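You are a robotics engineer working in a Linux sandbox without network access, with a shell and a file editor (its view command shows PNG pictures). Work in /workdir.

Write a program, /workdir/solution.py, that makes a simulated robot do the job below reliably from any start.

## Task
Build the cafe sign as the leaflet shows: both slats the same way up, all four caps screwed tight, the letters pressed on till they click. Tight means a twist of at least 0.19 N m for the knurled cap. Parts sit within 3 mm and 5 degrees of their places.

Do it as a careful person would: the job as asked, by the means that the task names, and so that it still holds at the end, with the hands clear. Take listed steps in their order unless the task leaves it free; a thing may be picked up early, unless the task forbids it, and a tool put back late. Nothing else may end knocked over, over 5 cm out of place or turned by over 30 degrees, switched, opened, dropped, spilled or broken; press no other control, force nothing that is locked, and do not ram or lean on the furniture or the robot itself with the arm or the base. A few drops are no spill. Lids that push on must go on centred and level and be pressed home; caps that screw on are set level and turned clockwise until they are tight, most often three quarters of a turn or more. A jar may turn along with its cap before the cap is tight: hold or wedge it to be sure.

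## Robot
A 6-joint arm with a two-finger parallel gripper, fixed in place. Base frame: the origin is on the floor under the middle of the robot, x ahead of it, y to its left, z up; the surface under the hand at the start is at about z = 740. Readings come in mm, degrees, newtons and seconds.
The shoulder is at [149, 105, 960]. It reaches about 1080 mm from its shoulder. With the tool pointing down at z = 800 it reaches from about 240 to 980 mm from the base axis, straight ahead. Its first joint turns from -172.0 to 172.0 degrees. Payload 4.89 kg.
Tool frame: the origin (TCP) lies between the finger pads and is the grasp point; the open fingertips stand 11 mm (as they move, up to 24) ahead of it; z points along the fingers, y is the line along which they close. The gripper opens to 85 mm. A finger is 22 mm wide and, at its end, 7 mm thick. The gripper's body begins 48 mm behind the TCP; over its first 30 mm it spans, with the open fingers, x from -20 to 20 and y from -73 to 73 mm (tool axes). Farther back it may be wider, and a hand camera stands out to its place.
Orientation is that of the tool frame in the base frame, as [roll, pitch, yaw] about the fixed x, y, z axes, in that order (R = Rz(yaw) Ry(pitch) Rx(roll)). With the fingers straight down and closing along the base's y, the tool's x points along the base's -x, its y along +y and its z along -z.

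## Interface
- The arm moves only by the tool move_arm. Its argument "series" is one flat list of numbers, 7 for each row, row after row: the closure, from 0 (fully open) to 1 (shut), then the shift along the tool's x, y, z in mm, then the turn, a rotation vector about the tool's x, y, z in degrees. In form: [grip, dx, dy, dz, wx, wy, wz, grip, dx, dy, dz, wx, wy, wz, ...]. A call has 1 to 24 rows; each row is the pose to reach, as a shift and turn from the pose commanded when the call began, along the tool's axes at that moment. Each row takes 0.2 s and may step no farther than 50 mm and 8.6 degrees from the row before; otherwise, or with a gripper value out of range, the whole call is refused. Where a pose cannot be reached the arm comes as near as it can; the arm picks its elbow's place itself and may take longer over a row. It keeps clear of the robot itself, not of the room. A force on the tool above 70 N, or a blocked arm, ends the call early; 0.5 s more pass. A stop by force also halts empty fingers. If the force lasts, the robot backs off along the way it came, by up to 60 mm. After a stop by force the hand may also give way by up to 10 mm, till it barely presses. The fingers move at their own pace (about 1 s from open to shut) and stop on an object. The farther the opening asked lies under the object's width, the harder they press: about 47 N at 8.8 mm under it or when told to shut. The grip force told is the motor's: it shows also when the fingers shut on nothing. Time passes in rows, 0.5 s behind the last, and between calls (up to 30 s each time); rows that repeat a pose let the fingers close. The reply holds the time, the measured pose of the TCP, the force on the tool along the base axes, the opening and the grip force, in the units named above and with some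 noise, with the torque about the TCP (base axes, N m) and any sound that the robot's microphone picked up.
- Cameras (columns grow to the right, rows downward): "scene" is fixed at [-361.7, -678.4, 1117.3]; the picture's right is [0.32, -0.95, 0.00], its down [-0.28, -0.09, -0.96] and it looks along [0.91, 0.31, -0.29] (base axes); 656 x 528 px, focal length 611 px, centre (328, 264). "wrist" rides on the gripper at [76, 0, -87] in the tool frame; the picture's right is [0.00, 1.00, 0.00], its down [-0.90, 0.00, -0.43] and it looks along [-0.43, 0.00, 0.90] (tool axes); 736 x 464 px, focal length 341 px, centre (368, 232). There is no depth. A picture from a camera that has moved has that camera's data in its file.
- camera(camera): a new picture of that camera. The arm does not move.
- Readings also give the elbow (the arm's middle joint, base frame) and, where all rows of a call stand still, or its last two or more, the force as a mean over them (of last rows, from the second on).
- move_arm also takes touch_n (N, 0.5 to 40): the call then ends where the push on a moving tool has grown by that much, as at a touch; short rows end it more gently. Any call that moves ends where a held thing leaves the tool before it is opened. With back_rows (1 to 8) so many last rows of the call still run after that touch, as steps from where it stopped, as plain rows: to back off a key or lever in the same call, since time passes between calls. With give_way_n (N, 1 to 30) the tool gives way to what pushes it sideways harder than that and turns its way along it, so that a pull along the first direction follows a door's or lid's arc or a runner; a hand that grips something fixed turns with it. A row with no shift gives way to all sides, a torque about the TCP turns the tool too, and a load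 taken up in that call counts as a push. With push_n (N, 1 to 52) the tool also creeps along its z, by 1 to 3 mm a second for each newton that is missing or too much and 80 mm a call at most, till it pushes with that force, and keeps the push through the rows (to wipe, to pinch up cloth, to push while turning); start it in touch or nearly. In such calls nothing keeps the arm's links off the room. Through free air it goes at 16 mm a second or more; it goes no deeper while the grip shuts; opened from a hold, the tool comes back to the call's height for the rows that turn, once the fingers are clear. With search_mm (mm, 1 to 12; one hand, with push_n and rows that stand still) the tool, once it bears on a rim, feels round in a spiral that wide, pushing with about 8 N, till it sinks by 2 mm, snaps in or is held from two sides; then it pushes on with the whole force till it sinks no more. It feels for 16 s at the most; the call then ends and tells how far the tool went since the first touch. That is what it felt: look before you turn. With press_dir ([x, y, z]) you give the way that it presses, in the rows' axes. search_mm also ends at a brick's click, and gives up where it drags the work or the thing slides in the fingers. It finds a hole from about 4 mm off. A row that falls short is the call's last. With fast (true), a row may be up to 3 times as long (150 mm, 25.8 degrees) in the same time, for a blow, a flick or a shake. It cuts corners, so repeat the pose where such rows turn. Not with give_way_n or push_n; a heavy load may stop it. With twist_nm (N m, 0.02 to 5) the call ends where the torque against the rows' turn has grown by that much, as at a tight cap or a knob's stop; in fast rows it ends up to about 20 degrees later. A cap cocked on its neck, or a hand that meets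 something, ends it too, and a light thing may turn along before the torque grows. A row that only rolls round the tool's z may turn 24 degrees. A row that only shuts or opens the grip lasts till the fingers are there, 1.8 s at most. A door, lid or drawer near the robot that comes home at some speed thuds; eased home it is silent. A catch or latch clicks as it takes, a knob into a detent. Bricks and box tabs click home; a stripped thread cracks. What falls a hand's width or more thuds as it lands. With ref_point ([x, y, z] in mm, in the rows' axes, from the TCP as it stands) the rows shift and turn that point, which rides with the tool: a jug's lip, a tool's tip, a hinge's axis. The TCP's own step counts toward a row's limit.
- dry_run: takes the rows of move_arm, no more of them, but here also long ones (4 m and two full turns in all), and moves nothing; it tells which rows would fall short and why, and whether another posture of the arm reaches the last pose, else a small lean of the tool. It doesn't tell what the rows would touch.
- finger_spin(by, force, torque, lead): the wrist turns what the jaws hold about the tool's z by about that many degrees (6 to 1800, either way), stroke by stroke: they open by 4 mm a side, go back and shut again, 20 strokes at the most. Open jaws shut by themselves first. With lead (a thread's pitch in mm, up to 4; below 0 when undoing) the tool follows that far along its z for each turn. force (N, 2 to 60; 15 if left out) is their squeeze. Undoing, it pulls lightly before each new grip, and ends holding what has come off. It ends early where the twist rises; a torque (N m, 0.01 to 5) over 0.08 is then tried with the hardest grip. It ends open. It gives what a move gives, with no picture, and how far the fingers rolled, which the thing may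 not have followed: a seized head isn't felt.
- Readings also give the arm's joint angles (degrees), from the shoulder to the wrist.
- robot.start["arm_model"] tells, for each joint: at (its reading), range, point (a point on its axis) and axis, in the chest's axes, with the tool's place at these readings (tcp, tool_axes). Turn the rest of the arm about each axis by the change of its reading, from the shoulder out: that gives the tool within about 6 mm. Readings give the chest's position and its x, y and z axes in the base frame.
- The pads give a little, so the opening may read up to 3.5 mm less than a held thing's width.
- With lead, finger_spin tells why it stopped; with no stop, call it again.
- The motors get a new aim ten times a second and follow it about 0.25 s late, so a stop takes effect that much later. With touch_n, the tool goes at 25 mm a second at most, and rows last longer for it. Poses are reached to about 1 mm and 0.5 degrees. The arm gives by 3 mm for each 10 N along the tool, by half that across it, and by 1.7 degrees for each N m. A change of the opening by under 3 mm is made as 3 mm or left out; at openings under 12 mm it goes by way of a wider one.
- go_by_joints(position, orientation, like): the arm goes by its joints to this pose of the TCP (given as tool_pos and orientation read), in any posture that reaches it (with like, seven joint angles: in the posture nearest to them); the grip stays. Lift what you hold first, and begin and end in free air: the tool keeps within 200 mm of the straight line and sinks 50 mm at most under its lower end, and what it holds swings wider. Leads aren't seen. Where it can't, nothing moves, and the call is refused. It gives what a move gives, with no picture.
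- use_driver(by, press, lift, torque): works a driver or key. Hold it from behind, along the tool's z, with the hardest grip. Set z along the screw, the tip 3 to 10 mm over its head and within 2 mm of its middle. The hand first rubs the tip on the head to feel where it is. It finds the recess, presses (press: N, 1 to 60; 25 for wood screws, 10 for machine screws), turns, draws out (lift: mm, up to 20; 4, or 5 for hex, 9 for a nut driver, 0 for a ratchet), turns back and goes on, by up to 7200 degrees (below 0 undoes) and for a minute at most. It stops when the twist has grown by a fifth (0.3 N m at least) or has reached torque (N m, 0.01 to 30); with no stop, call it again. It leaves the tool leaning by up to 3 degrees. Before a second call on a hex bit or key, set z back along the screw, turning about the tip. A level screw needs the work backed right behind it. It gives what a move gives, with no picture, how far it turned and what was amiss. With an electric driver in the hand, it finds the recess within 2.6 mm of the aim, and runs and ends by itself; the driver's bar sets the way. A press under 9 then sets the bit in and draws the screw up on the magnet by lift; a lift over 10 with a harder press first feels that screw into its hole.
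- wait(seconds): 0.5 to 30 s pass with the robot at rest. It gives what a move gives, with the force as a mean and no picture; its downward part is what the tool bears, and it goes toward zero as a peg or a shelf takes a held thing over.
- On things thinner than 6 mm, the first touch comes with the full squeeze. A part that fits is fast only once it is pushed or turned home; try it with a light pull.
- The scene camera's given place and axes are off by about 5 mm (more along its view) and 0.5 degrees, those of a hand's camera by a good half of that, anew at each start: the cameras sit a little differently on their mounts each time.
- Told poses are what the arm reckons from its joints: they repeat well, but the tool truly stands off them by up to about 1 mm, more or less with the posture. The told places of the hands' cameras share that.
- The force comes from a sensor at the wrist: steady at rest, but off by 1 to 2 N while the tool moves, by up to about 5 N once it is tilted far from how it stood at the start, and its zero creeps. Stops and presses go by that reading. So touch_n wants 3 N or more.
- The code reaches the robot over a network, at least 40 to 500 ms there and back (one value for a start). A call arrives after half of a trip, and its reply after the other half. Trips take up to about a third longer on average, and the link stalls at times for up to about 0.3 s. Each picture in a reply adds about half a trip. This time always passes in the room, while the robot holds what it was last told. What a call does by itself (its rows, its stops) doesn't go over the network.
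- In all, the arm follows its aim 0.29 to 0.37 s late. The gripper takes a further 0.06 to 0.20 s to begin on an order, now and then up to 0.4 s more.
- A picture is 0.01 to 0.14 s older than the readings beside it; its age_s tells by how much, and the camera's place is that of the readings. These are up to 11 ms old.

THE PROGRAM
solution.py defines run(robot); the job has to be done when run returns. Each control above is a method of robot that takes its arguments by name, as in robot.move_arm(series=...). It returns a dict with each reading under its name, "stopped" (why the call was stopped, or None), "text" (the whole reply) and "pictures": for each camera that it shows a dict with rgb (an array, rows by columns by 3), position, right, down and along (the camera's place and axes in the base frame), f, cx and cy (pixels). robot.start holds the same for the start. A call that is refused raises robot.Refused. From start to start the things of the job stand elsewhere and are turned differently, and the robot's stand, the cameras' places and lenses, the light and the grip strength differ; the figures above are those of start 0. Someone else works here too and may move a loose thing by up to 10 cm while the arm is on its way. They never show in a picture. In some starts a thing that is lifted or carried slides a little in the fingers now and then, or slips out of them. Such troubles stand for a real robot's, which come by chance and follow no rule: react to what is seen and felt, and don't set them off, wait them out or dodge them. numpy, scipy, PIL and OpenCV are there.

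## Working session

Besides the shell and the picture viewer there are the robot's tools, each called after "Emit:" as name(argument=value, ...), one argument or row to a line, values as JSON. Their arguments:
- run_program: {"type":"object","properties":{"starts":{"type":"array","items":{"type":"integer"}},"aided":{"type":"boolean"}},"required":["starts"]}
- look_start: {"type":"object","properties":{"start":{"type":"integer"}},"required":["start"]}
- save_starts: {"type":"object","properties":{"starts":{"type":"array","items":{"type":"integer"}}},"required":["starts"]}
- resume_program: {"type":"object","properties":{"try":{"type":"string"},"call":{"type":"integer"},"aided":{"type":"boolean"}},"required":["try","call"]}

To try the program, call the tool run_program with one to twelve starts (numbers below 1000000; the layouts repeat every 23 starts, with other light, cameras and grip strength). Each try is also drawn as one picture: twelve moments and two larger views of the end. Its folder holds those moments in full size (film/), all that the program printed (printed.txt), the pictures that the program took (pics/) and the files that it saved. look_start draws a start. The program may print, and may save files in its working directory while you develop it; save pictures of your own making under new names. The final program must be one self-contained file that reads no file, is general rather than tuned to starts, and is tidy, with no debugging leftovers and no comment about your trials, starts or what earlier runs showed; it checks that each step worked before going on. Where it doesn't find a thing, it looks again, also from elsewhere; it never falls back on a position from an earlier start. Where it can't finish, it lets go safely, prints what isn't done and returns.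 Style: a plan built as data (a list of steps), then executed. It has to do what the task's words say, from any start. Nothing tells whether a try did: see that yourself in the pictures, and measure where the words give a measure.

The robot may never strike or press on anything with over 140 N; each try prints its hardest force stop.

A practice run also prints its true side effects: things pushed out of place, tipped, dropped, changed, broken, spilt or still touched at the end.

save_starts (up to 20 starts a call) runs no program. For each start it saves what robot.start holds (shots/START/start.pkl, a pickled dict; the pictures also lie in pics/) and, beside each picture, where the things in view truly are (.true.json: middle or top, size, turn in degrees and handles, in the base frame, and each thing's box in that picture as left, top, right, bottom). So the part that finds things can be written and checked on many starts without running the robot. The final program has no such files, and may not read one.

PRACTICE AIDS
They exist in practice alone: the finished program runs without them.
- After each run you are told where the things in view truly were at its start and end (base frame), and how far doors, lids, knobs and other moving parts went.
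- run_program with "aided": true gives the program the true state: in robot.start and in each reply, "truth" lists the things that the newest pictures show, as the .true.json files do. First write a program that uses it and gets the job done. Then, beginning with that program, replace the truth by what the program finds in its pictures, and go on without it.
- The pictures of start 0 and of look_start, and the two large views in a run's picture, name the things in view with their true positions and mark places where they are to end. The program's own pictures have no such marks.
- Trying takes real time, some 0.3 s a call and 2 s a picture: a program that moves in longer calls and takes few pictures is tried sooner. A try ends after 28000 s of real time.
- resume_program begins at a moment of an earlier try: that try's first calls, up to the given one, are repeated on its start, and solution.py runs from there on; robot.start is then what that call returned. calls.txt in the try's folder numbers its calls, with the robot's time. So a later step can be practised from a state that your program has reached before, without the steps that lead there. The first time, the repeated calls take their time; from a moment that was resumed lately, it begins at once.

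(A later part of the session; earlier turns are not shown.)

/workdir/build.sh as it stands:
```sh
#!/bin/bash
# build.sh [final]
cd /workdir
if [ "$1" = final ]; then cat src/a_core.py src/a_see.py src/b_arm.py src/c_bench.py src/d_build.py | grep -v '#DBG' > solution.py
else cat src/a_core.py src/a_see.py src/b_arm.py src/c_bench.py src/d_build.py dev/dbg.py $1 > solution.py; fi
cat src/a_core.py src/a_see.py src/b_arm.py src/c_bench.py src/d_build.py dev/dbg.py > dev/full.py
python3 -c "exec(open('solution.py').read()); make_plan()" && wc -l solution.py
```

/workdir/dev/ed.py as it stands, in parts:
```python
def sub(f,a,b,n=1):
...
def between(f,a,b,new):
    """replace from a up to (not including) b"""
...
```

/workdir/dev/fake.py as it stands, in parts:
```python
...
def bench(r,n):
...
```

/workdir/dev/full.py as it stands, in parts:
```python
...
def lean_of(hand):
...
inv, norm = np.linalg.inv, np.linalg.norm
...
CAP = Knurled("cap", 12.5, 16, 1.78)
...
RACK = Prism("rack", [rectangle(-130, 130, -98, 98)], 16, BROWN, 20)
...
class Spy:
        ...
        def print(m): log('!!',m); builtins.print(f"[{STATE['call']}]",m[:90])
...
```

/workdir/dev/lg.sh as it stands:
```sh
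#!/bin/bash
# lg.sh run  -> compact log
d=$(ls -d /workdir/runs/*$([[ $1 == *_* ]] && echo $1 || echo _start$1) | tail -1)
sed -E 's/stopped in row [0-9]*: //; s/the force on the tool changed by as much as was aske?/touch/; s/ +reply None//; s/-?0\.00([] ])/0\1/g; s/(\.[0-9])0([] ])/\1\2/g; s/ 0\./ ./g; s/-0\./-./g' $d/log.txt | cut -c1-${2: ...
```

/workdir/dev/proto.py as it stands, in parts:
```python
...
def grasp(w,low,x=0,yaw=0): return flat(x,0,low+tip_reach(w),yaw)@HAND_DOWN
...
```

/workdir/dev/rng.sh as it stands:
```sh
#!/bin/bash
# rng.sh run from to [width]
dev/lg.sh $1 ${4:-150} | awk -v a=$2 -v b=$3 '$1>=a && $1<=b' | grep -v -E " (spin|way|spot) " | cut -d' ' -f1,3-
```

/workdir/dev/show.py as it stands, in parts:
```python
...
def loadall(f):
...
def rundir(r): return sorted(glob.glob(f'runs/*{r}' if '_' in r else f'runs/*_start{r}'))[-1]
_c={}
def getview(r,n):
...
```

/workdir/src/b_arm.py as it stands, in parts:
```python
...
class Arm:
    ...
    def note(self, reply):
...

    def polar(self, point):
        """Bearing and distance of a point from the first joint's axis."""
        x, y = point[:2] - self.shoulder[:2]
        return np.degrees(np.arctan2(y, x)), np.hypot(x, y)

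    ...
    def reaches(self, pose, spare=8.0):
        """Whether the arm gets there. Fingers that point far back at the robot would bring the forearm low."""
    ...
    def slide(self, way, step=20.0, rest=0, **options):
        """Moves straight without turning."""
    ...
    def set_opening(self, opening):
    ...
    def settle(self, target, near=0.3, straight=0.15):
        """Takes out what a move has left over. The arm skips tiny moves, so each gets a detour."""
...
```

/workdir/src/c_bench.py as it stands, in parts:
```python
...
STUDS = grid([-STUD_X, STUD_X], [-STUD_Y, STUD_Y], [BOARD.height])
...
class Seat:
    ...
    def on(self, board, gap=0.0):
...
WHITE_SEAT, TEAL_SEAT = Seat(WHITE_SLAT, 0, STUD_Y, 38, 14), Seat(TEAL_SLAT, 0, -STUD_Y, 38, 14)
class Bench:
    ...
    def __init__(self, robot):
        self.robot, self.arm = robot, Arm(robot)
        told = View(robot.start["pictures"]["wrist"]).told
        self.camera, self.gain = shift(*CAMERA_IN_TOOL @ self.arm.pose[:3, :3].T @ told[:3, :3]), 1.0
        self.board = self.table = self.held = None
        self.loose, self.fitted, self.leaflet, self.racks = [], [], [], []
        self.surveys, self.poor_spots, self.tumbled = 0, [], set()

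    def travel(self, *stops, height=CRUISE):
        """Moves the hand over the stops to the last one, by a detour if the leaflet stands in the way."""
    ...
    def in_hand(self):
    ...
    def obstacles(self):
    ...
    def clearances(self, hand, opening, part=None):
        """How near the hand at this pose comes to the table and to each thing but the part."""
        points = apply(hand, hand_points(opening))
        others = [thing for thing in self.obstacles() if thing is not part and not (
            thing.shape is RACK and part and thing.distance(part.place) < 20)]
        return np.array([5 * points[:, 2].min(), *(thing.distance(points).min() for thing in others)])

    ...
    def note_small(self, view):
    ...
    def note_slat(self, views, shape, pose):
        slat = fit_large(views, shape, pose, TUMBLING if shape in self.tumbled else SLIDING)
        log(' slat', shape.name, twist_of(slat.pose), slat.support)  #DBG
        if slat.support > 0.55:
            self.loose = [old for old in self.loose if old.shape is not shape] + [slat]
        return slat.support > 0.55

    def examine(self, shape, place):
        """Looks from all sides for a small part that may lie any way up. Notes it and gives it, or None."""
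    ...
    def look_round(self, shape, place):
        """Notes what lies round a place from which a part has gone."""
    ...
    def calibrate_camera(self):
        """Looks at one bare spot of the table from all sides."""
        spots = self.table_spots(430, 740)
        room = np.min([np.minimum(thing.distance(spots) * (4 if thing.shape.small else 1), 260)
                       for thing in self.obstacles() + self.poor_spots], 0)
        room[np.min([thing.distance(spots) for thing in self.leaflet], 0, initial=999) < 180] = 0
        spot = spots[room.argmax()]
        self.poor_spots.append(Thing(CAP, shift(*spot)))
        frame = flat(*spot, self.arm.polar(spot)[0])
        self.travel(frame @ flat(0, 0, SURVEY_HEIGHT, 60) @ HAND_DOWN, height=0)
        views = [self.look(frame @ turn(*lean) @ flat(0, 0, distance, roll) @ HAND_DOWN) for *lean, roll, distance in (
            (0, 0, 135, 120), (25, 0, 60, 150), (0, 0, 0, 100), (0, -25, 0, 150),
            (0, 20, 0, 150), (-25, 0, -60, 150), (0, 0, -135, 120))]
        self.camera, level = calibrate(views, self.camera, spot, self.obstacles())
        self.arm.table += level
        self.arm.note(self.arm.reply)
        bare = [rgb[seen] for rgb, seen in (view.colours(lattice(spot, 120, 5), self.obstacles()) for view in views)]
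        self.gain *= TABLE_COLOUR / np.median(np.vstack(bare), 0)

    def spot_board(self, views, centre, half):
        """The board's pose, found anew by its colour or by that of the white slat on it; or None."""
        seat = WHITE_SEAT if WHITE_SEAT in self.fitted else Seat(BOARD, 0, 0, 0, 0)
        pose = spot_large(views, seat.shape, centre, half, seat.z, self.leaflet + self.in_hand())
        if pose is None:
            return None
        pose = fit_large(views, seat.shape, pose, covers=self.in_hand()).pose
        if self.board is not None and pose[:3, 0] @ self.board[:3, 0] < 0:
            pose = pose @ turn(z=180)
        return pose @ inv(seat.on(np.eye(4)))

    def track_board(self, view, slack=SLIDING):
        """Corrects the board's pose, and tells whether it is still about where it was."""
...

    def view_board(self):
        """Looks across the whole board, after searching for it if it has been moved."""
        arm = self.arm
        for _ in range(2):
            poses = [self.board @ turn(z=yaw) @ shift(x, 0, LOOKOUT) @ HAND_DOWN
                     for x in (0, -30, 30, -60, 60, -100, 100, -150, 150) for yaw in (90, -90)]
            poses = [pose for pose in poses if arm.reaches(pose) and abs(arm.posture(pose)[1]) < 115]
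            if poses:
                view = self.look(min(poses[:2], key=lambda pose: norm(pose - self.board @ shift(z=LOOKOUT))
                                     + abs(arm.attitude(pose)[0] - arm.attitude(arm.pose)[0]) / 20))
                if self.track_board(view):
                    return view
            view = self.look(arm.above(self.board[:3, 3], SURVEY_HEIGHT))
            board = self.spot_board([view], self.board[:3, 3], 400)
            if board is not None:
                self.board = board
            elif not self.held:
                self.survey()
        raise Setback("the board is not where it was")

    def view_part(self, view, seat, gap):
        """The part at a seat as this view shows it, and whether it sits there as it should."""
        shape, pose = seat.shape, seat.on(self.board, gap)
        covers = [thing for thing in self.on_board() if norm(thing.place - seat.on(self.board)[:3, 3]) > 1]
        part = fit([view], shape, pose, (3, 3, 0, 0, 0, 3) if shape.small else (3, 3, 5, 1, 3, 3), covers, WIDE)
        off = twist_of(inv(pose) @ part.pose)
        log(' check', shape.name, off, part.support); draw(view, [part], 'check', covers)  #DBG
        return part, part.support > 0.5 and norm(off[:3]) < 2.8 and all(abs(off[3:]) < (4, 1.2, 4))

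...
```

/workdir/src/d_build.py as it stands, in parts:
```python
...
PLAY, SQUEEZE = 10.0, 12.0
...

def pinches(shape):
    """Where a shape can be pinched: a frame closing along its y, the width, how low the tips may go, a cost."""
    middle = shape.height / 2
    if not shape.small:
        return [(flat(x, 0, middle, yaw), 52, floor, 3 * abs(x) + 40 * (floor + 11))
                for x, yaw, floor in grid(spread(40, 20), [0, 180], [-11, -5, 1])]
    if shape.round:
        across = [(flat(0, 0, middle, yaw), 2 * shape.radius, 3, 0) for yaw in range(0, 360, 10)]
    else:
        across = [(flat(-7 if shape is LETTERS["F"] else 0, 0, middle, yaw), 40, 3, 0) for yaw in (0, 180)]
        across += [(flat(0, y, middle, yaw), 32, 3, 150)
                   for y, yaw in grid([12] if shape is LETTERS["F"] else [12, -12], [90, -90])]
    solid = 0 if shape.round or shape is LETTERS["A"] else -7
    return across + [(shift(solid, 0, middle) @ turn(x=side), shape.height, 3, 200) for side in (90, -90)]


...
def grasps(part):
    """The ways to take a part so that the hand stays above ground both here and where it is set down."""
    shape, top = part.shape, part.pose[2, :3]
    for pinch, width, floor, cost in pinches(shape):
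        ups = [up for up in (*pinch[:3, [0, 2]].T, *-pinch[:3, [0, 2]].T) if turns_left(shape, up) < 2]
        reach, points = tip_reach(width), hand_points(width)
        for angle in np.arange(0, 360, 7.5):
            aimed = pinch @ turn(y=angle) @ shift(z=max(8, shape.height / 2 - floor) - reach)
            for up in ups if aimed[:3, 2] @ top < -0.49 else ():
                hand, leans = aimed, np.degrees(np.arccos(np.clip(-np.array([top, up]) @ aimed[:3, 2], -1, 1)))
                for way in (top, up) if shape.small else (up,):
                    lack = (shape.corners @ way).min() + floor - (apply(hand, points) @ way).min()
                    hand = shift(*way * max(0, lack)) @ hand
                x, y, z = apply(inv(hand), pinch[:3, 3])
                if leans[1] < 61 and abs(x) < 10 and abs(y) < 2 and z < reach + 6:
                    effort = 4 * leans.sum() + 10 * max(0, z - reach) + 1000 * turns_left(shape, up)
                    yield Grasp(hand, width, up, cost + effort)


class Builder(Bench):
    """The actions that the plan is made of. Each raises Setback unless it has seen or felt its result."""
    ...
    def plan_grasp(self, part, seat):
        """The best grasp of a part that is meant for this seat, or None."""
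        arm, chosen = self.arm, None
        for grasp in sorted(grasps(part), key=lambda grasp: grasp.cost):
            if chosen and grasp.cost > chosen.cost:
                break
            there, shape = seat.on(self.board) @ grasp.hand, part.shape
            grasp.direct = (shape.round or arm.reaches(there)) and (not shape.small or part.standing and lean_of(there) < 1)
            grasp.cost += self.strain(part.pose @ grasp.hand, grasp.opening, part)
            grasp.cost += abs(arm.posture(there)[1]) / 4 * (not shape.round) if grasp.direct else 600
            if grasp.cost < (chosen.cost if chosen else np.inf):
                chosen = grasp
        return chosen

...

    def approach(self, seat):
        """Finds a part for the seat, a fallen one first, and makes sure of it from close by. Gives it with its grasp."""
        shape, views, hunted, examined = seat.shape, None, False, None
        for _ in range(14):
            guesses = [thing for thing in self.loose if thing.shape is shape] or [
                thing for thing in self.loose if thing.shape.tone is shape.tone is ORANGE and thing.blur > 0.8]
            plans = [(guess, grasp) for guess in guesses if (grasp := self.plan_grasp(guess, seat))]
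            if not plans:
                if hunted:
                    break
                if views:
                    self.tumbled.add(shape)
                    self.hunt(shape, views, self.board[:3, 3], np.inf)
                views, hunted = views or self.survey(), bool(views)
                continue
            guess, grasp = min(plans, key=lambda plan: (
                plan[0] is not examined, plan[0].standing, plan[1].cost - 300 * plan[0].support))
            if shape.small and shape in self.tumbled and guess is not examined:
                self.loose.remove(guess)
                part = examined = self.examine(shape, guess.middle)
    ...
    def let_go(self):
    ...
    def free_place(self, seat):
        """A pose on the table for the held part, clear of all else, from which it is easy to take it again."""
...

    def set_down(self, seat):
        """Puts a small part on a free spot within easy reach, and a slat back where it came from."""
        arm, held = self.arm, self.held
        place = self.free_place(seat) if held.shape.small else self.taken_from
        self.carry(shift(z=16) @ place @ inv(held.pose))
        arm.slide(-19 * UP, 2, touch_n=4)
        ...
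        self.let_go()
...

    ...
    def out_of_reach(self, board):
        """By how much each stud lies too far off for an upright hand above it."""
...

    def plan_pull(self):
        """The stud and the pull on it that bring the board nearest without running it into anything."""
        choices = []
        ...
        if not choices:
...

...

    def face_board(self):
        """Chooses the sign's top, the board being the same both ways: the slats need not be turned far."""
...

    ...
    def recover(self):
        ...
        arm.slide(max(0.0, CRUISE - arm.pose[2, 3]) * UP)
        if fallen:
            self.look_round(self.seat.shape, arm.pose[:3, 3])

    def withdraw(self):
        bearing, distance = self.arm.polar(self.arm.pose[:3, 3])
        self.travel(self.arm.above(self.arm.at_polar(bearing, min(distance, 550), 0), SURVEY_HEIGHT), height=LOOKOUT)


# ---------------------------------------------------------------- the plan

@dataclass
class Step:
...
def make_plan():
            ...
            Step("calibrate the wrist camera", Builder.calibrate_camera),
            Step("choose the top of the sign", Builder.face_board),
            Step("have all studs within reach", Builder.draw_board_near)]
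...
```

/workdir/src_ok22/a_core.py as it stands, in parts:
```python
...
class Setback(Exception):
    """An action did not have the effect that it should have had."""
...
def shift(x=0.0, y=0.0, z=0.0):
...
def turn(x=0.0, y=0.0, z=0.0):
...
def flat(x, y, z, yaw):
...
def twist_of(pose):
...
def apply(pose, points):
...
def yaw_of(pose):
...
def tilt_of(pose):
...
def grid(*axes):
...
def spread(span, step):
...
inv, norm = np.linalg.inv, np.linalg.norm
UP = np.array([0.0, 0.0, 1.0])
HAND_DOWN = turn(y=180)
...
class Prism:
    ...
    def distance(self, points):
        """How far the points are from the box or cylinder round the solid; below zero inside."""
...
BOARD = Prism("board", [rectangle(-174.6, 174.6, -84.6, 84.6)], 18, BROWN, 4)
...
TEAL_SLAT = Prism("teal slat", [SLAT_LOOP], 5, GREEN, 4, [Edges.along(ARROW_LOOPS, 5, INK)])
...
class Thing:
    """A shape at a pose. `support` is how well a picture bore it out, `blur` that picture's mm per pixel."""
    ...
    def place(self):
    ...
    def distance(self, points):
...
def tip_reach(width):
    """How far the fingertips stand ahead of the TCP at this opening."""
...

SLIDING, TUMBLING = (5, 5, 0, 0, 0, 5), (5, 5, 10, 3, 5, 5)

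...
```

View /workdir/dev/a.jpg

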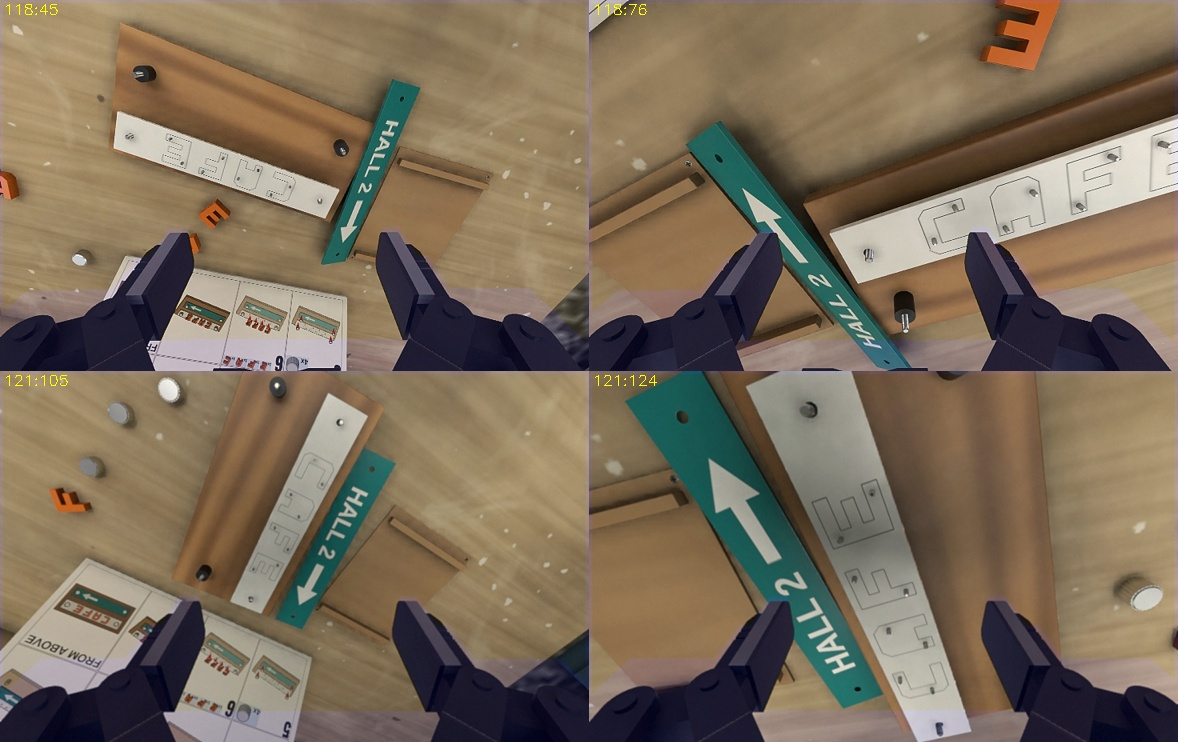

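```bash
cd /workdir && cat dev/ed.py dev/mkresume.py && export OMP_NUM_THREADS=1 OPENBLAS_NUM_THREADS=1 && cat > dev/t24.py <<'EOF'
import sys
R=sys.argv[1:]
exec(open('dev/fake.py').read())
log=lambda *a:None
seats=list({st.arguments[0]:0 for st in make_plan() if st.arguments})
for r in R:
    D=[d for d in loadall(rundir(r)+'/draws.pkl') if d[1]=='board']
    neg=[];pos=[]
    for d in D:
        v=getview(r,d[0])
        if abs(v.tool[2,3]-160)<4 and not v.d['held']:
            b=bench(r,d[0])
            if not b.track_board(v): continue
            nxt=[s for s in seats if s not in b.fitted][:1]
            for s in nxt:
                p,ok=b.view_part(v,s,s.rest*(s.shape is CAP)); neg.append(f"{s.shape.name[0]}{int(p.support*100)}{'!' if ok else ''}")
            for s in b.fitted[-1:]:
                p,ok=b.view_part(v,s,s.rest*(s.shape is CAP)/2); pos.append(f"{s.shape.name[0]}{int(p.support*100)}{'' if ok else '?'}")
    print(r,'neg',' '.join(neg)); print('    pos',' '.join(pos))
    _c.clear()
EOF
(python3 dev/t24.py 135 130 129 73 83 > /tmp/o1 &  python3 dev/t24.py 70 57 59 92 81 > /tmp/o2; wait); cat /tmp/o1 /tmp/o2
```

```text
def sub(f,a,b,n=1):
    f='/workdir/src/'+f; s=open(f).read()
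    assert s.count(a)>=1, ('missing',f,a[:70])
    assert n==0 or s.count(a)==n, ('many',f,a[:70],s.count(a))
    open(f,'w').write(s.replace(a,b))
def between(f,a,b,new):
    """replace from a up to (not including) b"""
    f='/workdir/src/'+f; s=open(f).read(); i=s.index(a); j=s.index(b,i+1) if b else len(s)
    open(f,'w').write(s[:i]+new+s[j:])
"""mkresume.py run:call:nsteps[:mode] ...   mode f = part has just fallen (default), n = plain"""
import sys; A=sys.argv[1:]
exec(open('dev/fake.py').read())
import base64,re
S=[]
for a in A:
    r,call,n,*m=a.split(':'); lines=open(rundir(r)+'/log.txt').read().splitlines()
    calls=open(rundir(r)+'/calls.txt').read().splitlines()[:int(call)]
    pic=sum('camera' in c for c in calls); b=bench(r,pic); d=getview(r,pic).d
    b.loose=[t for t in b.loose if norm((t.place-d['tool'][:3,3])[:2])>20 or d['width']>60]
    cal=[l for l in lines if l.split()[3]=='cal'][-1]; level=float(re.findall(r'(\S+)\]',cal)[0])
    seats=list({st.arguments[0]:0 for st in make_plan() if st.arguments})
    T=lambda L:[(t.shape.name,t.pose.tolist()) for t in L]
    S.append(dict(t=float(calls[-1].split()[1]),model=b.robot.start['arm_model'],chest=list(b.robot.start['chest position']),table=740+level,board=b.board.tolist(),camera=b.camera.tolist(),gain=np.array(b.gain).tolist(),loose=T(b.loose),leaflet=T(b.leaflet),racks=T(b.racks),hull=b.table.points[np.unique(b.table.convex_hull)].tolist(),fitted=[seats.index(s) for s in b.fitted],n=int(n),mode=(m or ['f'])[0]))
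open('dev/resume.py','w').write('\nSTATES='+repr(S).replace('array(','np.array(')+'''
def run(robot):
    t=robot.wait(seconds=0.5); s=min(STATES,key=lambda s:abs(s['t']-t['time_s']))
    start=dict(t); start['arm_model']=s['model']; start['chest position']=s['chest']
    start['pictures']={c:robot.camera(camera=c)['pictures'][c] for c in ('wrist','scene')}
    robot=Spy(robot); robot.start=start; b=Builder(robot); plan=make_plan()
    SH={x.name:x for x in [v for v in globals().values() if isinstance(v,Prism)]+list(LETTERS.values())}
    seats=list({st.arguments[0]:0 for st in plan if st.arguments})
    b.arm.table=s['table']; b.arm.note(start); b.board,b.camera,b.gain=(np.array(s[k]) for k in ('board','camera','gain'))
    b.loose,b.leaflet,b.racks=([Thing(SH[k],np.array(p),1.0,1.0) for k,p in s[key]] for key in ('loose','leaflet','racks'))
    b.table=Delaunay(s['hull']); b.fitted=[seats[i] for i in s['fitted']]; b.surveys=1
    plan=plan[next(i for i,st in enumerate(plan) if st.arguments and st.arguments[0] not in b.fitted):][:s['n']]
    if s['mode']=='f':
        b.seat=plan[0].arguments[0]; b.held=Thing(b.seat.shape,np.eye(4)); b.grasp=Grasp(np.eye(4),200,UP,0); attempt(b,Builder.recover)
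    while plan and carry_out(b,plan[0],3): plan.pop(0)
    attempt(b,Builder.withdraw); print('left %d'%len(plan))
''')
135 neg s16 s29 s30 s25 w12 t2 c29 c33 c35 c18 c0 c0 c0 l0 l0 l0 l0 l0
    pos s73 s77 s61 s79 w98 t98 c95 c95 c83 c100 c93 c97 c85 c93 l98 l94 l100 l89 l92
130 neg s35 s17 s23 s20 w9 t0 c52 c50 c43 c25 c27 c0 c0 l0 l0 l0 l0 l0
    pos s73 s75 s75 s73 w99 t100 c100 c100 c66 c97 c85 c93 c77 c91 l96 l96 l100 l97 l100
129 neg s29 s25 s25 s25 w8 t3 c43 c45 c35 c20 c0 c0 c14 l0 l0 l22 l16 l0
    pos s70 s73 s70 s73 w99 t99 c83? c81 c77? c97 c62 c77 c75? c89 l97 l92 l100 l94 l94
73 neg s23 s27 s26 s29 s32 w7 t5 c50 c50 c56 c43 c43 c20 c29 l21 l13 l10 l13 l14
    pos s75 s73 s77 s75 w98 t100 c91 c95 c91? c100 c66 c70 c85 c70 l95 l97 l100 l94 l97
83 neg s33 s26 s30 s33 w9 t7 c56! c47 c47 c22 c37 c37 c27 l0 l0 l0 l0 l0
    pos s73 s70 s64 s69 w97 t94 c85 c81 c91 c91 c91 c95 c85 c89 l100 l96 l98 l90 l92
70 neg s22 s26 s26 s47 w10 t3 c37 c37 c37 c50 c35 c25 c0 c20 l0 l35 l22 l20 l14
    pos s82 s77 s79 s77 w98 t100 t100 c79 c95 c77 c100 c75 c83 c68 c97 l82 l95 l100 l93 l97
57 neg s33 s19 s33 s33 s26 s25 s25 s36 w7 t3 c47 c52 c35 c29 c27 c27 l14 l22 l19 l16 l18
    pos s73 s73 s73 s76 w99 t100 c91 c77? c91 c79 c83 c81? c91 l96 l96 l100 l94 l98
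59 neg s27 s20 s25 s30 w2 t4 c22 c20 c22 c39 c43 c27 c27 l35 l39 l38 l41 l36
    pos s80 s73 s80 s73 w99 t98 c75 c77 c89 c97 c97 c95 c97 c95 l88 l71 l84 l91 l89
92 neg s22 s19 s29 s27 w7 t4 c47 c39 c27 c50 c43 c43 c22 l0 l12 l10 l0 l0
    pos s86 s77 s76 s72 w99 t100 c81 c77 c72 c93 c62 c72 c85 c97 l97 l78 l83 l80 l81
81 neg s23 s22 s16 s20 w7 t4 c43 c50 c54 c20 c22 c0 c18 l0 l0 l0 l0 l0
    pos s75 s75 s76 s77 w98 t99 c81 c97 c77 c97 c72 c89 c93 c89 l96 l95 l100 l97 l98
```

```bash
cd /workdir && cat > /tmp/e.py <<'EOF'
exec(open('/workdir/dev/ed.py').read())
sub('a_core.py','SLIDING, TUMBLING = (5, 5, 0, 0, 0, 5), (5, 5, 10, 3, 5, 5)','SLIDING, RISING, TUMBLING = (5, 5, 0, 0, 0, 5), (5, 5, 3, 0, 0, 5), (5, 5, 10, 3, 5, 5)')
sub('c_bench.py','''        self.arm.table += level
        self.arm.note(self.arm.reply)
''','''        self.arm.raise_table(level)
''')
sub('b_arm.py','''    def polar(self, point):''','''    def raise_table(self, level):
        """Counts heights from this level from now on."""
        self.table, self.pose = self.table + level, shift(z=-level) @ self.pose

    def polar(self, point):''')
sub('c_bench.py','''    def spot_board(self, views, centre, half):''','''    def gauge_table(self):
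        """Refines the table's level by how large the board looks."""
        self.view_board(RISING)
        log(' gauge', self.board[2, 3])  #DBG
        self.arm.raise_table(self.board[2, 3])
        self.board[2, 3] = 0

    def spot_board(self, views, centre, half):''')
sub('c_bench.py','''    def view_board(self):''','''    def view_board(self, slack=SLIDING):''')
sub('c_bench.py','''                if self.track_board(view):
                    return view''','''                if self.track_board(view, slack):
                    return view''')
sub('d_build.py','''            Step("choose the top''','''            Step("gauge the height of the table", Builder.gauge_table),
            Step("choose the top''')
sub('c_bench.py','return part, part.support > 0.5 and','return part, part.support > 0.58 and')
sub('c_bench.py','''        if slat.support > 0.55:
            self.loose''','''        if slat.support > 0.55:
            slat.pose = shift(z=max(0, -apply(slat.pose, shape.corners)[:, 2].min())) @ slat.pose
            self.loose''')
sub('d_build.py','''        if fallen:
            self.look_round(self.seat.shape, arm.pose[:3, 3])
''','''        if fallen:
            self.look_for_fallen(self.seat, arm.pose[:3, 3])

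    def look_for_fallen(self, seat, place):
        """Finds a part that the hand lost at this place. It may have dropped on to its very seat."""
        if norm(place[:2] - seat.on(self.board)[:2, 3]) < 50 and self.view_part(self.view_board(), seat, seat.rest)[1]:
            self.fitted.append(seat)
        else:
            self.look_round(seat.shape, place)
''')
sub('d_build.py','''            if not plans:
                if hunted:
                    break
                if views:
''','''            if not plans and guesses and self.is_wedged(guesses[0]):
                self.pull_board(guesses[0])
                self.look_round(shape, guesses[0].place)
                continue
            if not plans:
                if hunted or views and not shape.small:
                    break
                if views:
''')
sub('d_build.py','''    def approach(self, seat):''','''    def is_wedged(self, part):
        """Whether this is a slat that has fallen too close beside the board for a finger to get in."""
        return (not part.shape.small and part.shape in self.tumbled
                and 0 < Thing(BOARD, self.board).distance(part.place * [1, 1, 0] + UP) < 60)

    def approach(self, seat):''')
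between('d_build.py','    def plan_pull(self):','    def face_board(self):','''    def plan_pull(self, wedged):
        """The stud and the pull on it that bring the board near, or off a wedged part, and run it into nothing."""
        choices = []
        for stud in apply(self.board, STUDS[self.out_of_reach(self.board) < 75]):
            (bearing, distance), lever = self.arm.polar(stud), stud - self.board[:3, 3]
            for aside, length in grid(spread(165 if wedged else 60, 15), [15, 30]):
                pull = turn(z=bearing + aside)[:3, 0] * -length
                spin = np.degrees(np.cross(lever, pull)[2] / (lever @ lever + 150 ** 2))
                board = flat(*stud + pull, spin) @ shift(*-stud) @ self.board
                before, after = (apply(pose, BOARD.rim.points + 17 * UP) for pose in (self.board, board))
                cost = norm(np.maximum(self.out_of_reach(board) + 6, 0)) + 0.1 * length + 0.02 * distance
                if wedged:
                    cost += Thing(BOARD, self.board).distance(wedged.place) - Thing(BOARD, board).distance(wedged.place)
                for thing in self.loose + self.racks + self.leaflet:
                    margin = min(20 if thing.shape.small else 15, thing.distance(before).min() - 1)
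                    cost += (thing.distance(after).min() < margin) * (10 if thing.shape.small else 100)
                choices.append((cost, stud, pull))
        if not choices:
            raise Setback("the board is out of reach")
        return min(choices, key=lambda choice: choice[0])[1:]

    def pull_board(self, wedged=None):
        arm, (stud, pull) = self.arm, self.plan_pull(wedged)
        tips = flat(*stud[:2], 46 if self.fitted else 34, arm.polar(stud)[0])
        hands = [tips @ turn(y=-lean) @ HAND_DOWN @ shift(z=-tip_reach(0)) for lean in (0, 12, 24)]
        hand = next((hand for hand in hands if arm.reaches(shift(z=45) @ hand)), hands[-1])
        log(' pull', self.out_of_reach(self.board), stud, pull, tilt_of(hand))  #DBG
        arm.opening = 2 * CAP.radius + PLAY
        self.travel(shift(z=24) @ hand)
        arm.settle(shift(z=24) @ hand, 0.7, 1.0)
        if arm.slide(-24 * UP, 4, touch_n=6):
            arm.set_opening(0)
            arm.slide(pull, 5, rest=1, touch_n=30)
            self.let_go()
        self.note_small(self.view_board())

    def draw_board_near(self):
        """Draws the board in by its studs, no farther than an upright hand needs to reach them all."""
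        for _ in range(12):
            if self.out_of_reach(self.board).max() <= 0:
                return
            self.pull_board()
        raise Setback("the board does not come within reach")

''')
EOF
python3 /tmp/e.py && ./build.sh && sed -i "s/level=float(re.findall(r'(\\\\S+)\\\\]',cal)\[0\])/&+sum(float(l.split()[4]) for l in lines if l.split()[3]=='gauge')/" dev/mkresume.py && grep -n "level=" dev/mkresume.py && cat > dev/t25.py <<'EOF'
exec(open('dev/fake.py').read())
for r,n in(('118',53),('121',113)):
    b=bench(r,n); b.tumbled.add(TEAL_SLAT); s=[t for t in b.loose if t.shape is TEAL_SLAT][0]
    s.pose = shift(z=max(0, -apply(s.pose, s.shape.corners)[:, 2].min())) @ s.pose
    for k in range(5):
        g=b.plan_grasp(s,TEAL_SEAT)
        print(r,twist_of(b.board),Thing(BOARD,b.board).distance(s.place),b.is_wedged(s),g and (twist_of(g.hand),g.cost,g.direct))
        if g or not b.is_wedged(s): break
        t=time.time(); stud,pull=b.plan_pull(s); lever=stud-b.board[:3,3]; print('  ',stud,pull,time.time()-t)
        spin = np.degrees(np.cross(lever, pull)[2] / (lever @ lever + 150 ** 2)); b.board = flat(*stud + pull, spin) @ shift(*-stud) @ b.board
        if r=='118': s.pose=flat(*s.place[:2],0,yaw_of(s.pose))
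EOF
export OMP_NUM_THREADS=1 OPENBLAS_NUM_THREADS=1; python3 dev/t25.py
```

```text
1768 solution.py
11:    cal=[l for l in lines if l.split()[3]=='cal'][-1]; level=float(re.findall(r'(\S+)\]',cal)[0])+sum(float(l.split()[4]) for l in lines if l.split()[3]=='gauge')
118 [638.36  97.99   0.    -0.    -0.   -94.95] 23.41493654559872 True None
   [586.86 -33.06  18.  ] [ -9.56 -28.44  -0.  ] 0.3373446464538574
118 [628.15  69.81   0.    -0.    -0.   -94.66] 52.29664748539511 True (array([ -0.  ,   0.  ,  21.56,   0.  , 180.  ,   0.  ]), np.float64(642.7951078113399), True)
121 [638.24 311.95   0.     0.     0.     6.05] 36.064426439784626 True None
   [768.26 365.97  18.  ] [ -1.39 -29.97  -0.  ] 0.3332386016845703
121 [632.53 293.84   0.     0.     0.     0.92] 56.408937503095586 True None
   [496.9  331.66  18.  ] [ 11.34 -27.77  -0.  ] 0.3245201110839844
121 [646.42 276.78   0.     0.     0.     5.4 ] 72.19660020461382 False None
```

```bash
cd /workdir && cat >> dev/t25.py <<'EOF'
for g in sorted(grasps(s),key=lambda g:g.cost):
    h=s.pose@g.hand
    if lean_of(h)<6:
        room=b.clearances(h,g.opening,s); O=['table']+[t.shape.name for t in b.obstacles() if t is not s and not (t.shape is RACK and t.distance(s.place)<20)]
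        print(g.hand[:3,3],O[room.argmin()],room.min().round(1),b.arm.reaches(h))
print([t.distance(s.place) for t in b.racks])
EOF
export OMP_NUM_THREADS=1 OPENBLAS_NUM_THREADS=1; python3 dev/t25.py | tail -12
```

```text
[40.   -0.   15.56] table -7.0 True
[-0.    0.   21.56] rack -8.0 True
[ 0.   -0.   21.56] rack -8.0 True
[-20.     0.    21.56] rack -5.7 True
[-20.    -0.    21.56] rack -5.7 True
[20.    0.   21.56] rack -8.0 True
[20.   -0.   21.56] rack -8.0 True
[-40.     0.    21.56] rack -3.1 True
[-40.    -0.    21.56] rack -3.1 True
[40.    0.   21.56] rack -7.8 True
[40.   -0.   21.56] rack -7.8 True
[np.float64(28.12806254003607), np.float64(103.42645387115509), np.float64(91.8525925878635)]
```

```bash
cd /workdir && cat > /tmp/e.py <<'EOF'
exec(open('/workdir/dev/ed.py').read())
sub('c_bench.py','thing.distance(part.place) < 20)]','thing.distance(part.place) < part.shape.radius + 10)]')
EOF
export OMP_NUM_THREADS=1 OPENBLAS_NUM_THREADS=1; python3 /tmp/e.py && ./build.sh && python3 dev/t25.py | head -9 | cut -c1-150; python3 dev/mkresume.py 023_start118:176:1 023_start121:380:1 023_start120:201:1 && ./build.sh dev/resume.py
```

```text
1768 solution.py
118 [638.36  97.99   0.    -0.    -0.   -94.95] 23.41493654559872 True None
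   [586.86 -33.06  18.  ] [ -9.56 -28.44  -0.  ] 0.32055068016052246
118 [628.15  69.81   0.    -0.    -0.   -94.66] 52.29664748539511 True (array([ -0.  ,   0.  ,  21.56,   0.  , 180.  ,   0.  ]), np.float64(642.795107
121 [638.24 311.95   0.     0.     0.     6.05] 36.064426439784626 True (array([ 40.  ,   0.  ,  21.56,   0.  , 180.  ,   0.  ]), np.float64(1064.4038
[-0.    0.    9.56] table -40.1 True
[ 0.   -0.    9.56] table -40.1 True
[-20.     0.     9.56] table -41.7 True
[-20.    -0.     9.56] table -41.7 True
[20.    0.    9.56] table -38.5 True
1785 solution.py
```

Emit:
resume_program(
  try="023_start118",
  call=176,
  aided=true,
)

```text
start 118: the program ran to its end; ended at 674 s after 216 calls; force stops 0; side effects: none; picture: runs/024_start118/film.png
truly, at the start (base frame, mm): sign backboard middle [639.0, 96.0, 766.0], turned -95.0 degrees; sign spacer middle [812.0, -54.0, 750.0], turned -131.0 degrees; sign spacer middle [498.0, -82.0, 750.0], turned -5.0 degrees; sign spacer middle [543.0, -260.0, 750.0], turned 168.0 degrees; sign spacer middle [713.0, -210.0, 750.0], turned -73.0 degrees; teal arrow slat middle [700.0, 444.0, 758.0], turned 2.0 degrees; white letter slat middle [707.0, 361.0, 761.0], turned 4.0 degrees; knurled cap middle [518.0, -392.0, 748.0], turned 132.0 degrees; knurled cap middle [428.0, -125.0, 748.0], turned -53.0 degrees; knurled cap middle [936.0, -135.0, 748.0], turned 90.0 degrees; knurled cap middle [567.0, -320.0, 748.0], turned -130.0 degrees; raised f letter middle [627.0, -398.0, 747.0], turned -176.0 degrees; raised e letter middle [780.0, 78.0, 747.0], turned 54.0 degrees; raised c letter middle [855.0, 42.0, 747.0], turned -153.0 degrees; raised a letter middle [819.0, -249.0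, 747.0], turned 93.0 degrees
truly, at the end (base frame, mm): sign backboard middle [602.0, -52.0, 766.0], turned -92.0 degrees; sign spacer middle [557.0, -184.0, 768.0], turned -123.0 degrees; sign spacer middle [636.0, -188.0, 768.0], turned 66.0 degrees; sign spacer middle [569.0, 85.0, 768.0], turned -157.0 degrees; teal arrow slat middle [601.0, 188.0, 753.0], turned 28.0 degrees; white letter slat middle [643.0, -53.0, 783.0], turned -93.0 degrees; knurled cap middle [518.0, -392.0, 748.0], turned 132.0 degrees; knurled cap middle [428.0, -125.0, 748.0], turned -53.0 degrees; knurled cap middle [936.0, -135.0, 748.0], turned 90.0 degrees; knurled cap middle [567.0, -320.0, 748.0], turned -130.0 degrees; raised f letter middle [627.0, -398.0, 747.0], turned -176.0 degrees; raised e letter middle [780.0, 78.0, 747.0], turned 54.0 degrees; raised c letter middle [855.0, 42.0, 747.0], turned -153.0 degrees; raised a letter middle [819.0, -249.0, 747.0], turned 93.0 degrees
[152] Setback: no teal slat was found where the hand can take it
[182] Setback: no teal slat was found where the hand can take it
[209] Setback: no teal slat was found where the hand can take it
[213] left 1
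```

```bash
cd /workdir && dev/rng.sh 118 0 120 130 | head -50; export OMP_NUM_THREADS=1 OPENBLAS_NUM_THREADS=1;  python3 dev/show.py 3 0.3 118:3 118:5 118:7 118:9 118:11 118:13
```

```text
6 p1  slat teal slat [661.89 294.27 10.97 -27.33 -.15 1.5] .97
6 p1 STEP lay the teal slat on the lower studs
6 p1  pull [-306.65 -235.28 -376.41 -296.95] [586.97 -33.32 18.0] [-9.57 -28.43 0] 180.00
16 p2  board [0.17 -5.22 -.32] .18
22 p4  board [0.06 -.11 -.02] .96
25 p5  slat teal slat [651.64 278.56 10.35 -27.3 -1.52 6.16] .99
25 p5  pull [-322.62 -250.2 -381.79 -302.36] [579.42 -57.48 18.0] [-10.9 -27.95 0] 180.00
33 p6  board [1.2 .39 .22] .21
39 p8  board [0.44 .06 0] .96
42 p9  slat teal slat [641.62 262.85 10.36 -26.59 -2.52 10.46] .99
42 p9  pull [-338.89 -265.67 -388.82 -309.55] [569.06 -81.27 18.0] [-4.72 -29.63 0] 180.00
50 p10  board [-.25 -4.05 .64] .21
56 p12  board [0.14 .03 -.02] .96
59 p13  slat teal slat [631.35 244.75 10.2 -26.26 -3.64 15.21] .99
59 p13  pull [-353.98 -279.41 -388.82 -309.96] [564.29 -106.94 18.0] [-6.22 -29.35 0] 180.00
77 p14  board [-.33 -4.7 .44] .20
83 p16  board [0.3 -.17 .02] .96
86 p17  slat teal slat [620.46 226.23 9.82 -26.0 -4.63 19.49] 1.00
86 p17  pull [-368.11 -292.37 -388.1 -309.87] [559.01 -132.3 18.0] [-7.68 -29.0 0] 180.00
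96 p18  board [-1.0 -4.3 -.48] .21
102 p20  board [0.1 -.17 0] .97
105 p21  slat teal slat [608.92 207.81 6.23 18.22 2.78 23.79] .62
108 p22  slat teal slat [608.72 206.7 10.7 -25.24 -5.09 23.48] 1.00
108 p22  approach teal slat [608.92 207.81 10.98] 19.32 [[teal slat [-.2 -1.11 .86] 1.0]]
108 p22  pull [-381.36 -304.69 -387.46 -310.02] [570.89 111.91 18.0] [-1.38 -29.97 0] 180.00
116 p23  board [1.67 1.69 1.29] .21
```

View /workdir/dev/a.jpg

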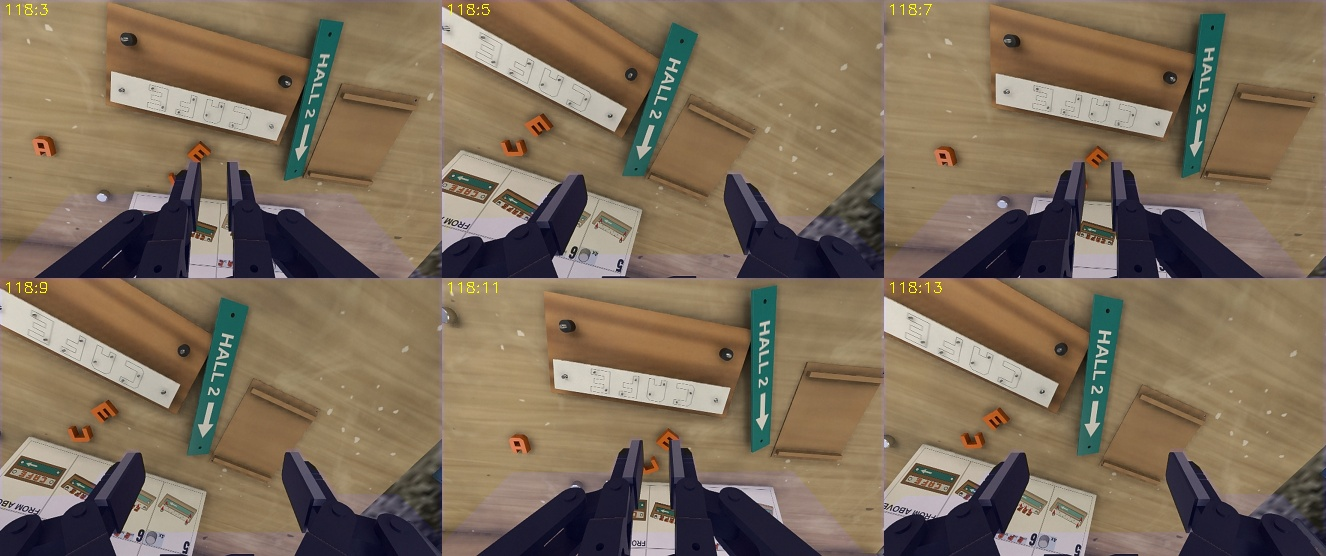

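```bash
cd /workdir && cat > /tmp/e.py <<'EOF'
exec(open('/workdir/dev/ed.py').read())
between('d_build.py','def pinches(shape):','    if shape.round:\n        across','''def slat_pinches(slat):
    """Pinches across a slat, square to it; and upright ones, if one of its long edges is propped up."""
    roll = np.degrees(np.arctan2(-slat.pose[2, 1], slat.pose[2, 2]))
    for angle, floor in [(0, -11), (0, -5), (0, 1)] + [(roll, 1)] * int(abs(roll) > 8):
        width = np.ptp(slat.shape.corners @ turn(x=angle)[:3, 1])
        for x, yaw in grid([*spread(40, 20), -80, 80, -120, 120], [0, 180]):
            pinch = shift(x, 0, slat.shape.height / 2) @ turn(x=angle) @ turn(z=yaw)
            yield pinch, width, floor, 3 * abs(x) + 40 * (floor + 11)


def pinches(part):
    """Where a part can be pinched: a frame closing along its y, the width, how low the tips may go, a cost."""
    shape, middle = part.shape, part.shape.height / 2
    if not shape.small:
        return slat_pinches(part)
''')
sub('d_build.py','in pinches(shape):','in pinches(part):')
sub('d_build.py','''            grasp.direct = (shape.round or arm.reaches(there)) and (not shape.small or part.standing and lean_of(there) < 1)
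''','''            if shape.small:
                grasp.direct = part.standing and lean_of(there) < 1 and (shape.round or arm.reaches(there))
            else:
                grasp.direct = grasp.up[2] > 0.999 and abs(grasp.hand[0, 3]) < 60 and arm.reaches(there)
''')
sub('d_build.py','''        """Whether this is a slat that has fallen too close beside the board for a finger to get in."""
        return (not part.shape.small and part.shape in self.tumbled
                and 0 < Thing(BOARD, self.board).distance(part.place * [1, 1, 0] + UP) < 60)
''','''        """Whether this is a slat that lies flat on the table, too close to the board for a finger to get in."""
        return not part.shape.small and part.place[2] < 5 and Thing(BOARD, self.board).distance(part.place) < 60
''')
sub('d_build.py','''        """Puts a small part on a free spot within easy reach, and a slat back where it came from."""
        arm, held = self.arm, self.held
        place = self.free_place(seat) if held.shape.small else self.taken_from
''','''        """Puts a small part on a free spot within easy reach, and a slat back on the rack."""
        arm, held = self.arm, self.held
        place = self.free_place(seat) if held.shape.small else self.rack_place()
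''')
sub('d_build.py','''    def set_down(self, seat):''','''    def rack_place(self):
        """Where the held slat was first seen, whichever way round takes the least turning."""
        home = self.homes[self.held.shape]
        places = [place for place in (home, home @ turn(z=180)) if self.arm.reaches(place @ inv(self.held.pose))]
        return max(places, key=lambda place: place[:3, 0] @ self.in_hand()[0].pose[:3, 0], default=self.taken_from)

    def set_down(self, seat):''')
sub('c_bench.py','self.surveys, self.poor_spots, self.tumbled = 0, [], set()','self.surveys, self.poor_spots, self.tumbled, self.homes = 0, [], set(), {}')
sub('c_bench.py','''is not shape] + [slat]
''','''is not shape] + [slat]
            if shape not in self.homes or shape not in self.tumbled:
                self.homes[shape] = slat.pose
''')
sub('d_build.py','Where the held slat was first seen,','Where the held slat lay at first,')
EOF
export OMP_NUM_THREADS=1 OPENBLAS_NUM_THREADS=1; python3 /tmp/e.py && ./build.sh && python3 dev/t25.py | head -2 | cut -c1-190
python3 - <<'EOF'
s=open('dev/mkresume.py').read()
s=s.replace("S.append(dict(","S.append(dict(homes=[(k,p.tolist()) for k,p in getview(r,12).d['things'] if 'slat' in k],").replace("b.surveys=1","b.surveys=1; b.homes={SH[k]:np.array(p) for k,p in s['homes']}")
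open('dev/mkresume.py','w').write(s)
EOF
python3 dev/mkresume.py 023_start118:176:1 023_start121:380:1 023_start120:201:1 && ./build.sh dev/resume.py
```

```text
1787 solution.py
1804 solution.pyTraceback (most recent call last):
  File "/workdir/dev/t25.py", line 3, in <module>
    b=bench(r,n); b.tumbled.add(TEAL_SLAT); s=[t for t in b.loose if t.shape is TEAL_SLAT][0]
  File "<string>", line 7, in bench
  File "<string>", line 15, in getview
IndexError: list index out of range
```

Emit:
resume_program(
  try="023_start118",
  call=176,
  aided=true,
)

```text
start 118: the program ran to its end; ended at 383 s after 46 calls; force stops 0; side effects: none; picture: runs/025_start118/film.png
truly, at the start (base frame, mm): sign backboard middle [639.0, 96.0, 766.0], turned -95.0 degrees; sign spacer middle [812.0, -54.0, 750.0], turned -131.0 degrees; sign spacer middle [498.0, -82.0, 750.0], turned -5.0 degrees; sign spacer middle [543.0, -260.0, 750.0], turned 168.0 degrees; sign spacer middle [713.0, -210.0, 750.0], turned -73.0 degrees; teal arrow slat middle [700.0, 444.0, 758.0], turned 2.0 degrees; white letter slat middle [707.0, 361.0, 761.0], turned 4.0 degrees; knurled cap middle [518.0, -392.0, 748.0], turned 132.0 degrees; knurled cap middle [428.0, -125.0, 748.0], turned -53.0 degrees; knurled cap middle [936.0, -135.0, 748.0], turned 90.0 degrees; knurled cap middle [567.0, -320.0, 748.0], turned -130.0 degrees; raised f letter middle [627.0, -398.0, 747.0], turned -176.0 degrees; raised e letter middle [780.0, 78.0, 747.0], turned 54.0 degrees; raised c letter middle [855.0, 42.0, 747.0], turned -153.0 degrees; raised a letter middle [819.0, -249.0, 747.0], turned 93.0 degrees
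truly, at the end (base frame, mm): sign backboard middle [639.0, 97.0, 766.0], turned -95.0 degrees; sign spacer middle [588.0, -34.0, 768.0], turned -125.0 degrees; sign spacer middle [668.0, -41.0, 768.0], turned 64.0 degrees; sign spacer middle [610.0, 234.0, 768.0], turned -159.0 degrees; teal arrow slat middle [663.0, 298.0, 752.0], turned -1.0 degrees; white letter slat middle [679.0, 94.0, 783.0], turned -95.0 degrees; knurled cap middle [518.0, -392.0, 748.0], turned 132.0 degrees; knurled cap middle [428.0, -125.0, 748.0], turned -53.0 degrees; knurled cap middle [936.0, -135.0, 748.0], turned 90.0 degrees; knurled cap middle [567.0, -320.0, 748.0], turned -130.0 degrees; raised f letter middle [627.0, -398.0, 747.0], turned -176.0 degrees; raised e letter middle [780.0, 78.0, 747.0], turned 54.0 degrees; raised c letter middle [855.0, 42.0, 747.0], turned -153.0 degrees; raised a letter middle [819.0, -249.0, 747.0], turned 93.0 degrees
[14] Setback: the fingers did not get the teal slat
[25] Setback: the fingers did not get the teal slat
[39] Setback: the fingers met something beside the teal slat
[43] left 1
```

Emit:
resume_program(
  try="023_start121",
  call=380,
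  aided=true,
)

```text
start 121: the program ran to its end; ended at 884 s after 89 calls; force stops 0; side effects: none; picture: runs/026_start121/film.png
truly, at the start (base frame, mm): sign backboard middle [638.0, 330.0, 766.0], turned -171.0 degrees; sign spacer middle [538.0, -261.0, 750.0], turned 80.0 degrees; sign spacer middle [460.0, -210.0, 750.0], turned 126.0 degrees; sign spacer middle [866.0, -14.0, 750.0], turned 152.0 degrees; sign spacer middle [421.0, 158.0, 750.0], turned 175.0 degrees; teal arrow slat middle [645.0, 607.0, 758.0], turned -3.0 degrees; white letter slat middle [653.0, 512.0, 761.0], turned 5.0 degrees; knurled cap middle [634.0, 104.0, 748.0], turned 103.0 degrees; knurled cap middle [652.0, -121.0, 748.0], turned -2.0 degrees; knurled cap middle [577.0, 148.0, 748.0], turned -171.0 degrees; knurled cap middle [718.0, 90.0, 748.0], turned -92.0 degrees; raised f letter middle [780.0, 76.0, 747.0], turned -146.0 degrees; raised e letter middle [636.0, -69.0, 747.0], turned 69.0 degrees; raised c letter middle [446.0, -138.0, 747.0], turned -44.0 degrees; raised a letter middle [507.0, 79.0, 747.0], turned -1.0 degrees
truly, at the end (base frame, mm): sign backboard middle [650.0, 278.0, 766.0], turned -174.0 degrees; sign spacer middle [513.0, 305.0, 768.0], turned 124.0 degrees; sign spacer middle [788.0, 252.0, 768.0], turned -156.0 degrees; sign spacer middle [781.0, 331.0, 768.0], turned 58.0 degrees; sign spacer middle [520.0, 225.0, 768.0], turned 179.0 degrees; teal arrow slat middle [655.0, 239.0, 780.0], turned 5.0 degrees; white letter slat middle [647.0, 318.0, 783.0], turned 6.0 degrees; knurled cap middle [634.0, 104.0, 748.0], turned 103.0 degrees; knurled cap middle [652.0, -121.0, 748.0], turned -2.0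 degrees; knurled cap middle [577.0, 148.0, 748.0], turned -171.0 degrees; knurled cap middle [718.0, 90.0, 748.0], turned -92.0 degrees; raised f letter middle [780.0, 76.0, 747.0], turned -146.0 degrees; raised e letter middle [636.0, -69.0, 747.0], turned 69.0 degrees; raised c letter middle [446.0, -138.0, 747.0], turned -44.0 degrees; raised a letter middle [507.0, 79.0, 747.0], turned -1.0 degrees
[86] left 0
```

```bash
cd /workdir && dev/rng.sh 118 0 120 150 | grep -v -E "spot|leaflet" | head -30; dev/rng.sh 121 0 120 130 | grep -E "pull|gripped|approach|gap"; export OMP_NUM_THREADS=1 OPENBLAS_NUM_THREADS=1;  python3 dev/show.py 3 0.3 118:2 118:3 118:5
```

```text
6 p1  slat teal slat [661.85 294.17 11.14 -27.43 -.1 1.52] .96
6 p1 STEP lay the teal slat on the lower studs
9 p2  slat teal slat [662.11 293.74 10.69 -27.52 -.46 1.33] .98
9 p2  approach teal slat [661.85 294.17 12.67] .26 [[teal slat [0.26 -.43 -.3] .98]]
12 p2 the held thing left the tool; the commanded pose is  [542.4 292.3 770.6] [-.8 -1.8 4.7] [0.13 .06 -.05] 38.90
14 p3  gripped .13 36.4 8.5 [0.31 -1.78 .03] 1.0 [368.59 -15.61]
14 p3 !! Setback: the fingers did not get the teal slat
17 p3 STEP lay the teal slat on the lower studs
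20 p4  slat teal slat [663.12 299.82 7.2 -22.06 -.75 -.06] 1.00
20 p4  approach teal slat [662.11 293.74 12.37] .13 [[teal slat [1.01 6.08 -.6] 1.0]]
25 p5  gripped 23.01 40.4 .6 [0.17 -.97 -1.08] .75 [156.47 -25.4]
25 p5 !! Setback: the fingers did not get the teal slat
28 p5 STEP lay the teal slat on the lower studs
31 p6  slat teal slat [662.68 297.33 9.45 -20.92 .46 -1.21] .98
31 p6  approach teal slat [663.12 299.82 11.77] 23.01 [[teal slat [-.44 -2.49 -1.86] .98]]
39 p6 touch [782.7 295.7 770.2] [-1.1 -1.1 3.2] [0.09 -.08 .05] 54.80
39 p6 !! Setback: the fingers met something beside the teal slat
43 p6 !! left 1
6 p1  pull [-379.06 -345.38 -122.3 -99.16] [764.82 391.79 18.0] [-.48 -30 0] 180.00
20 p5  pull [-387.62 -350.67 -134.11 -108.69] [499.6 337.18 18.0] [18.26 -23.8 0] 180.00
39 p9  pull [-379.09 -351.12 -117.63 -98.57] [782.28 359.92 18.0] [-1.83 -29.94 0] 180.00
59 p14  approach teal slat [653.09 433.76 2.35] 4.95 [[teal slat [0.04 -.26 -.21] 1.0]]
64 p15  gripped 4.69 52.0 48.0 [-.16 -.42 -.02] 1.0 [204.94 -15.21]
81 p17  gap -.04 [-.16 .81] True [0.5 -.6 2.5] [0.01 .27 .01]
```

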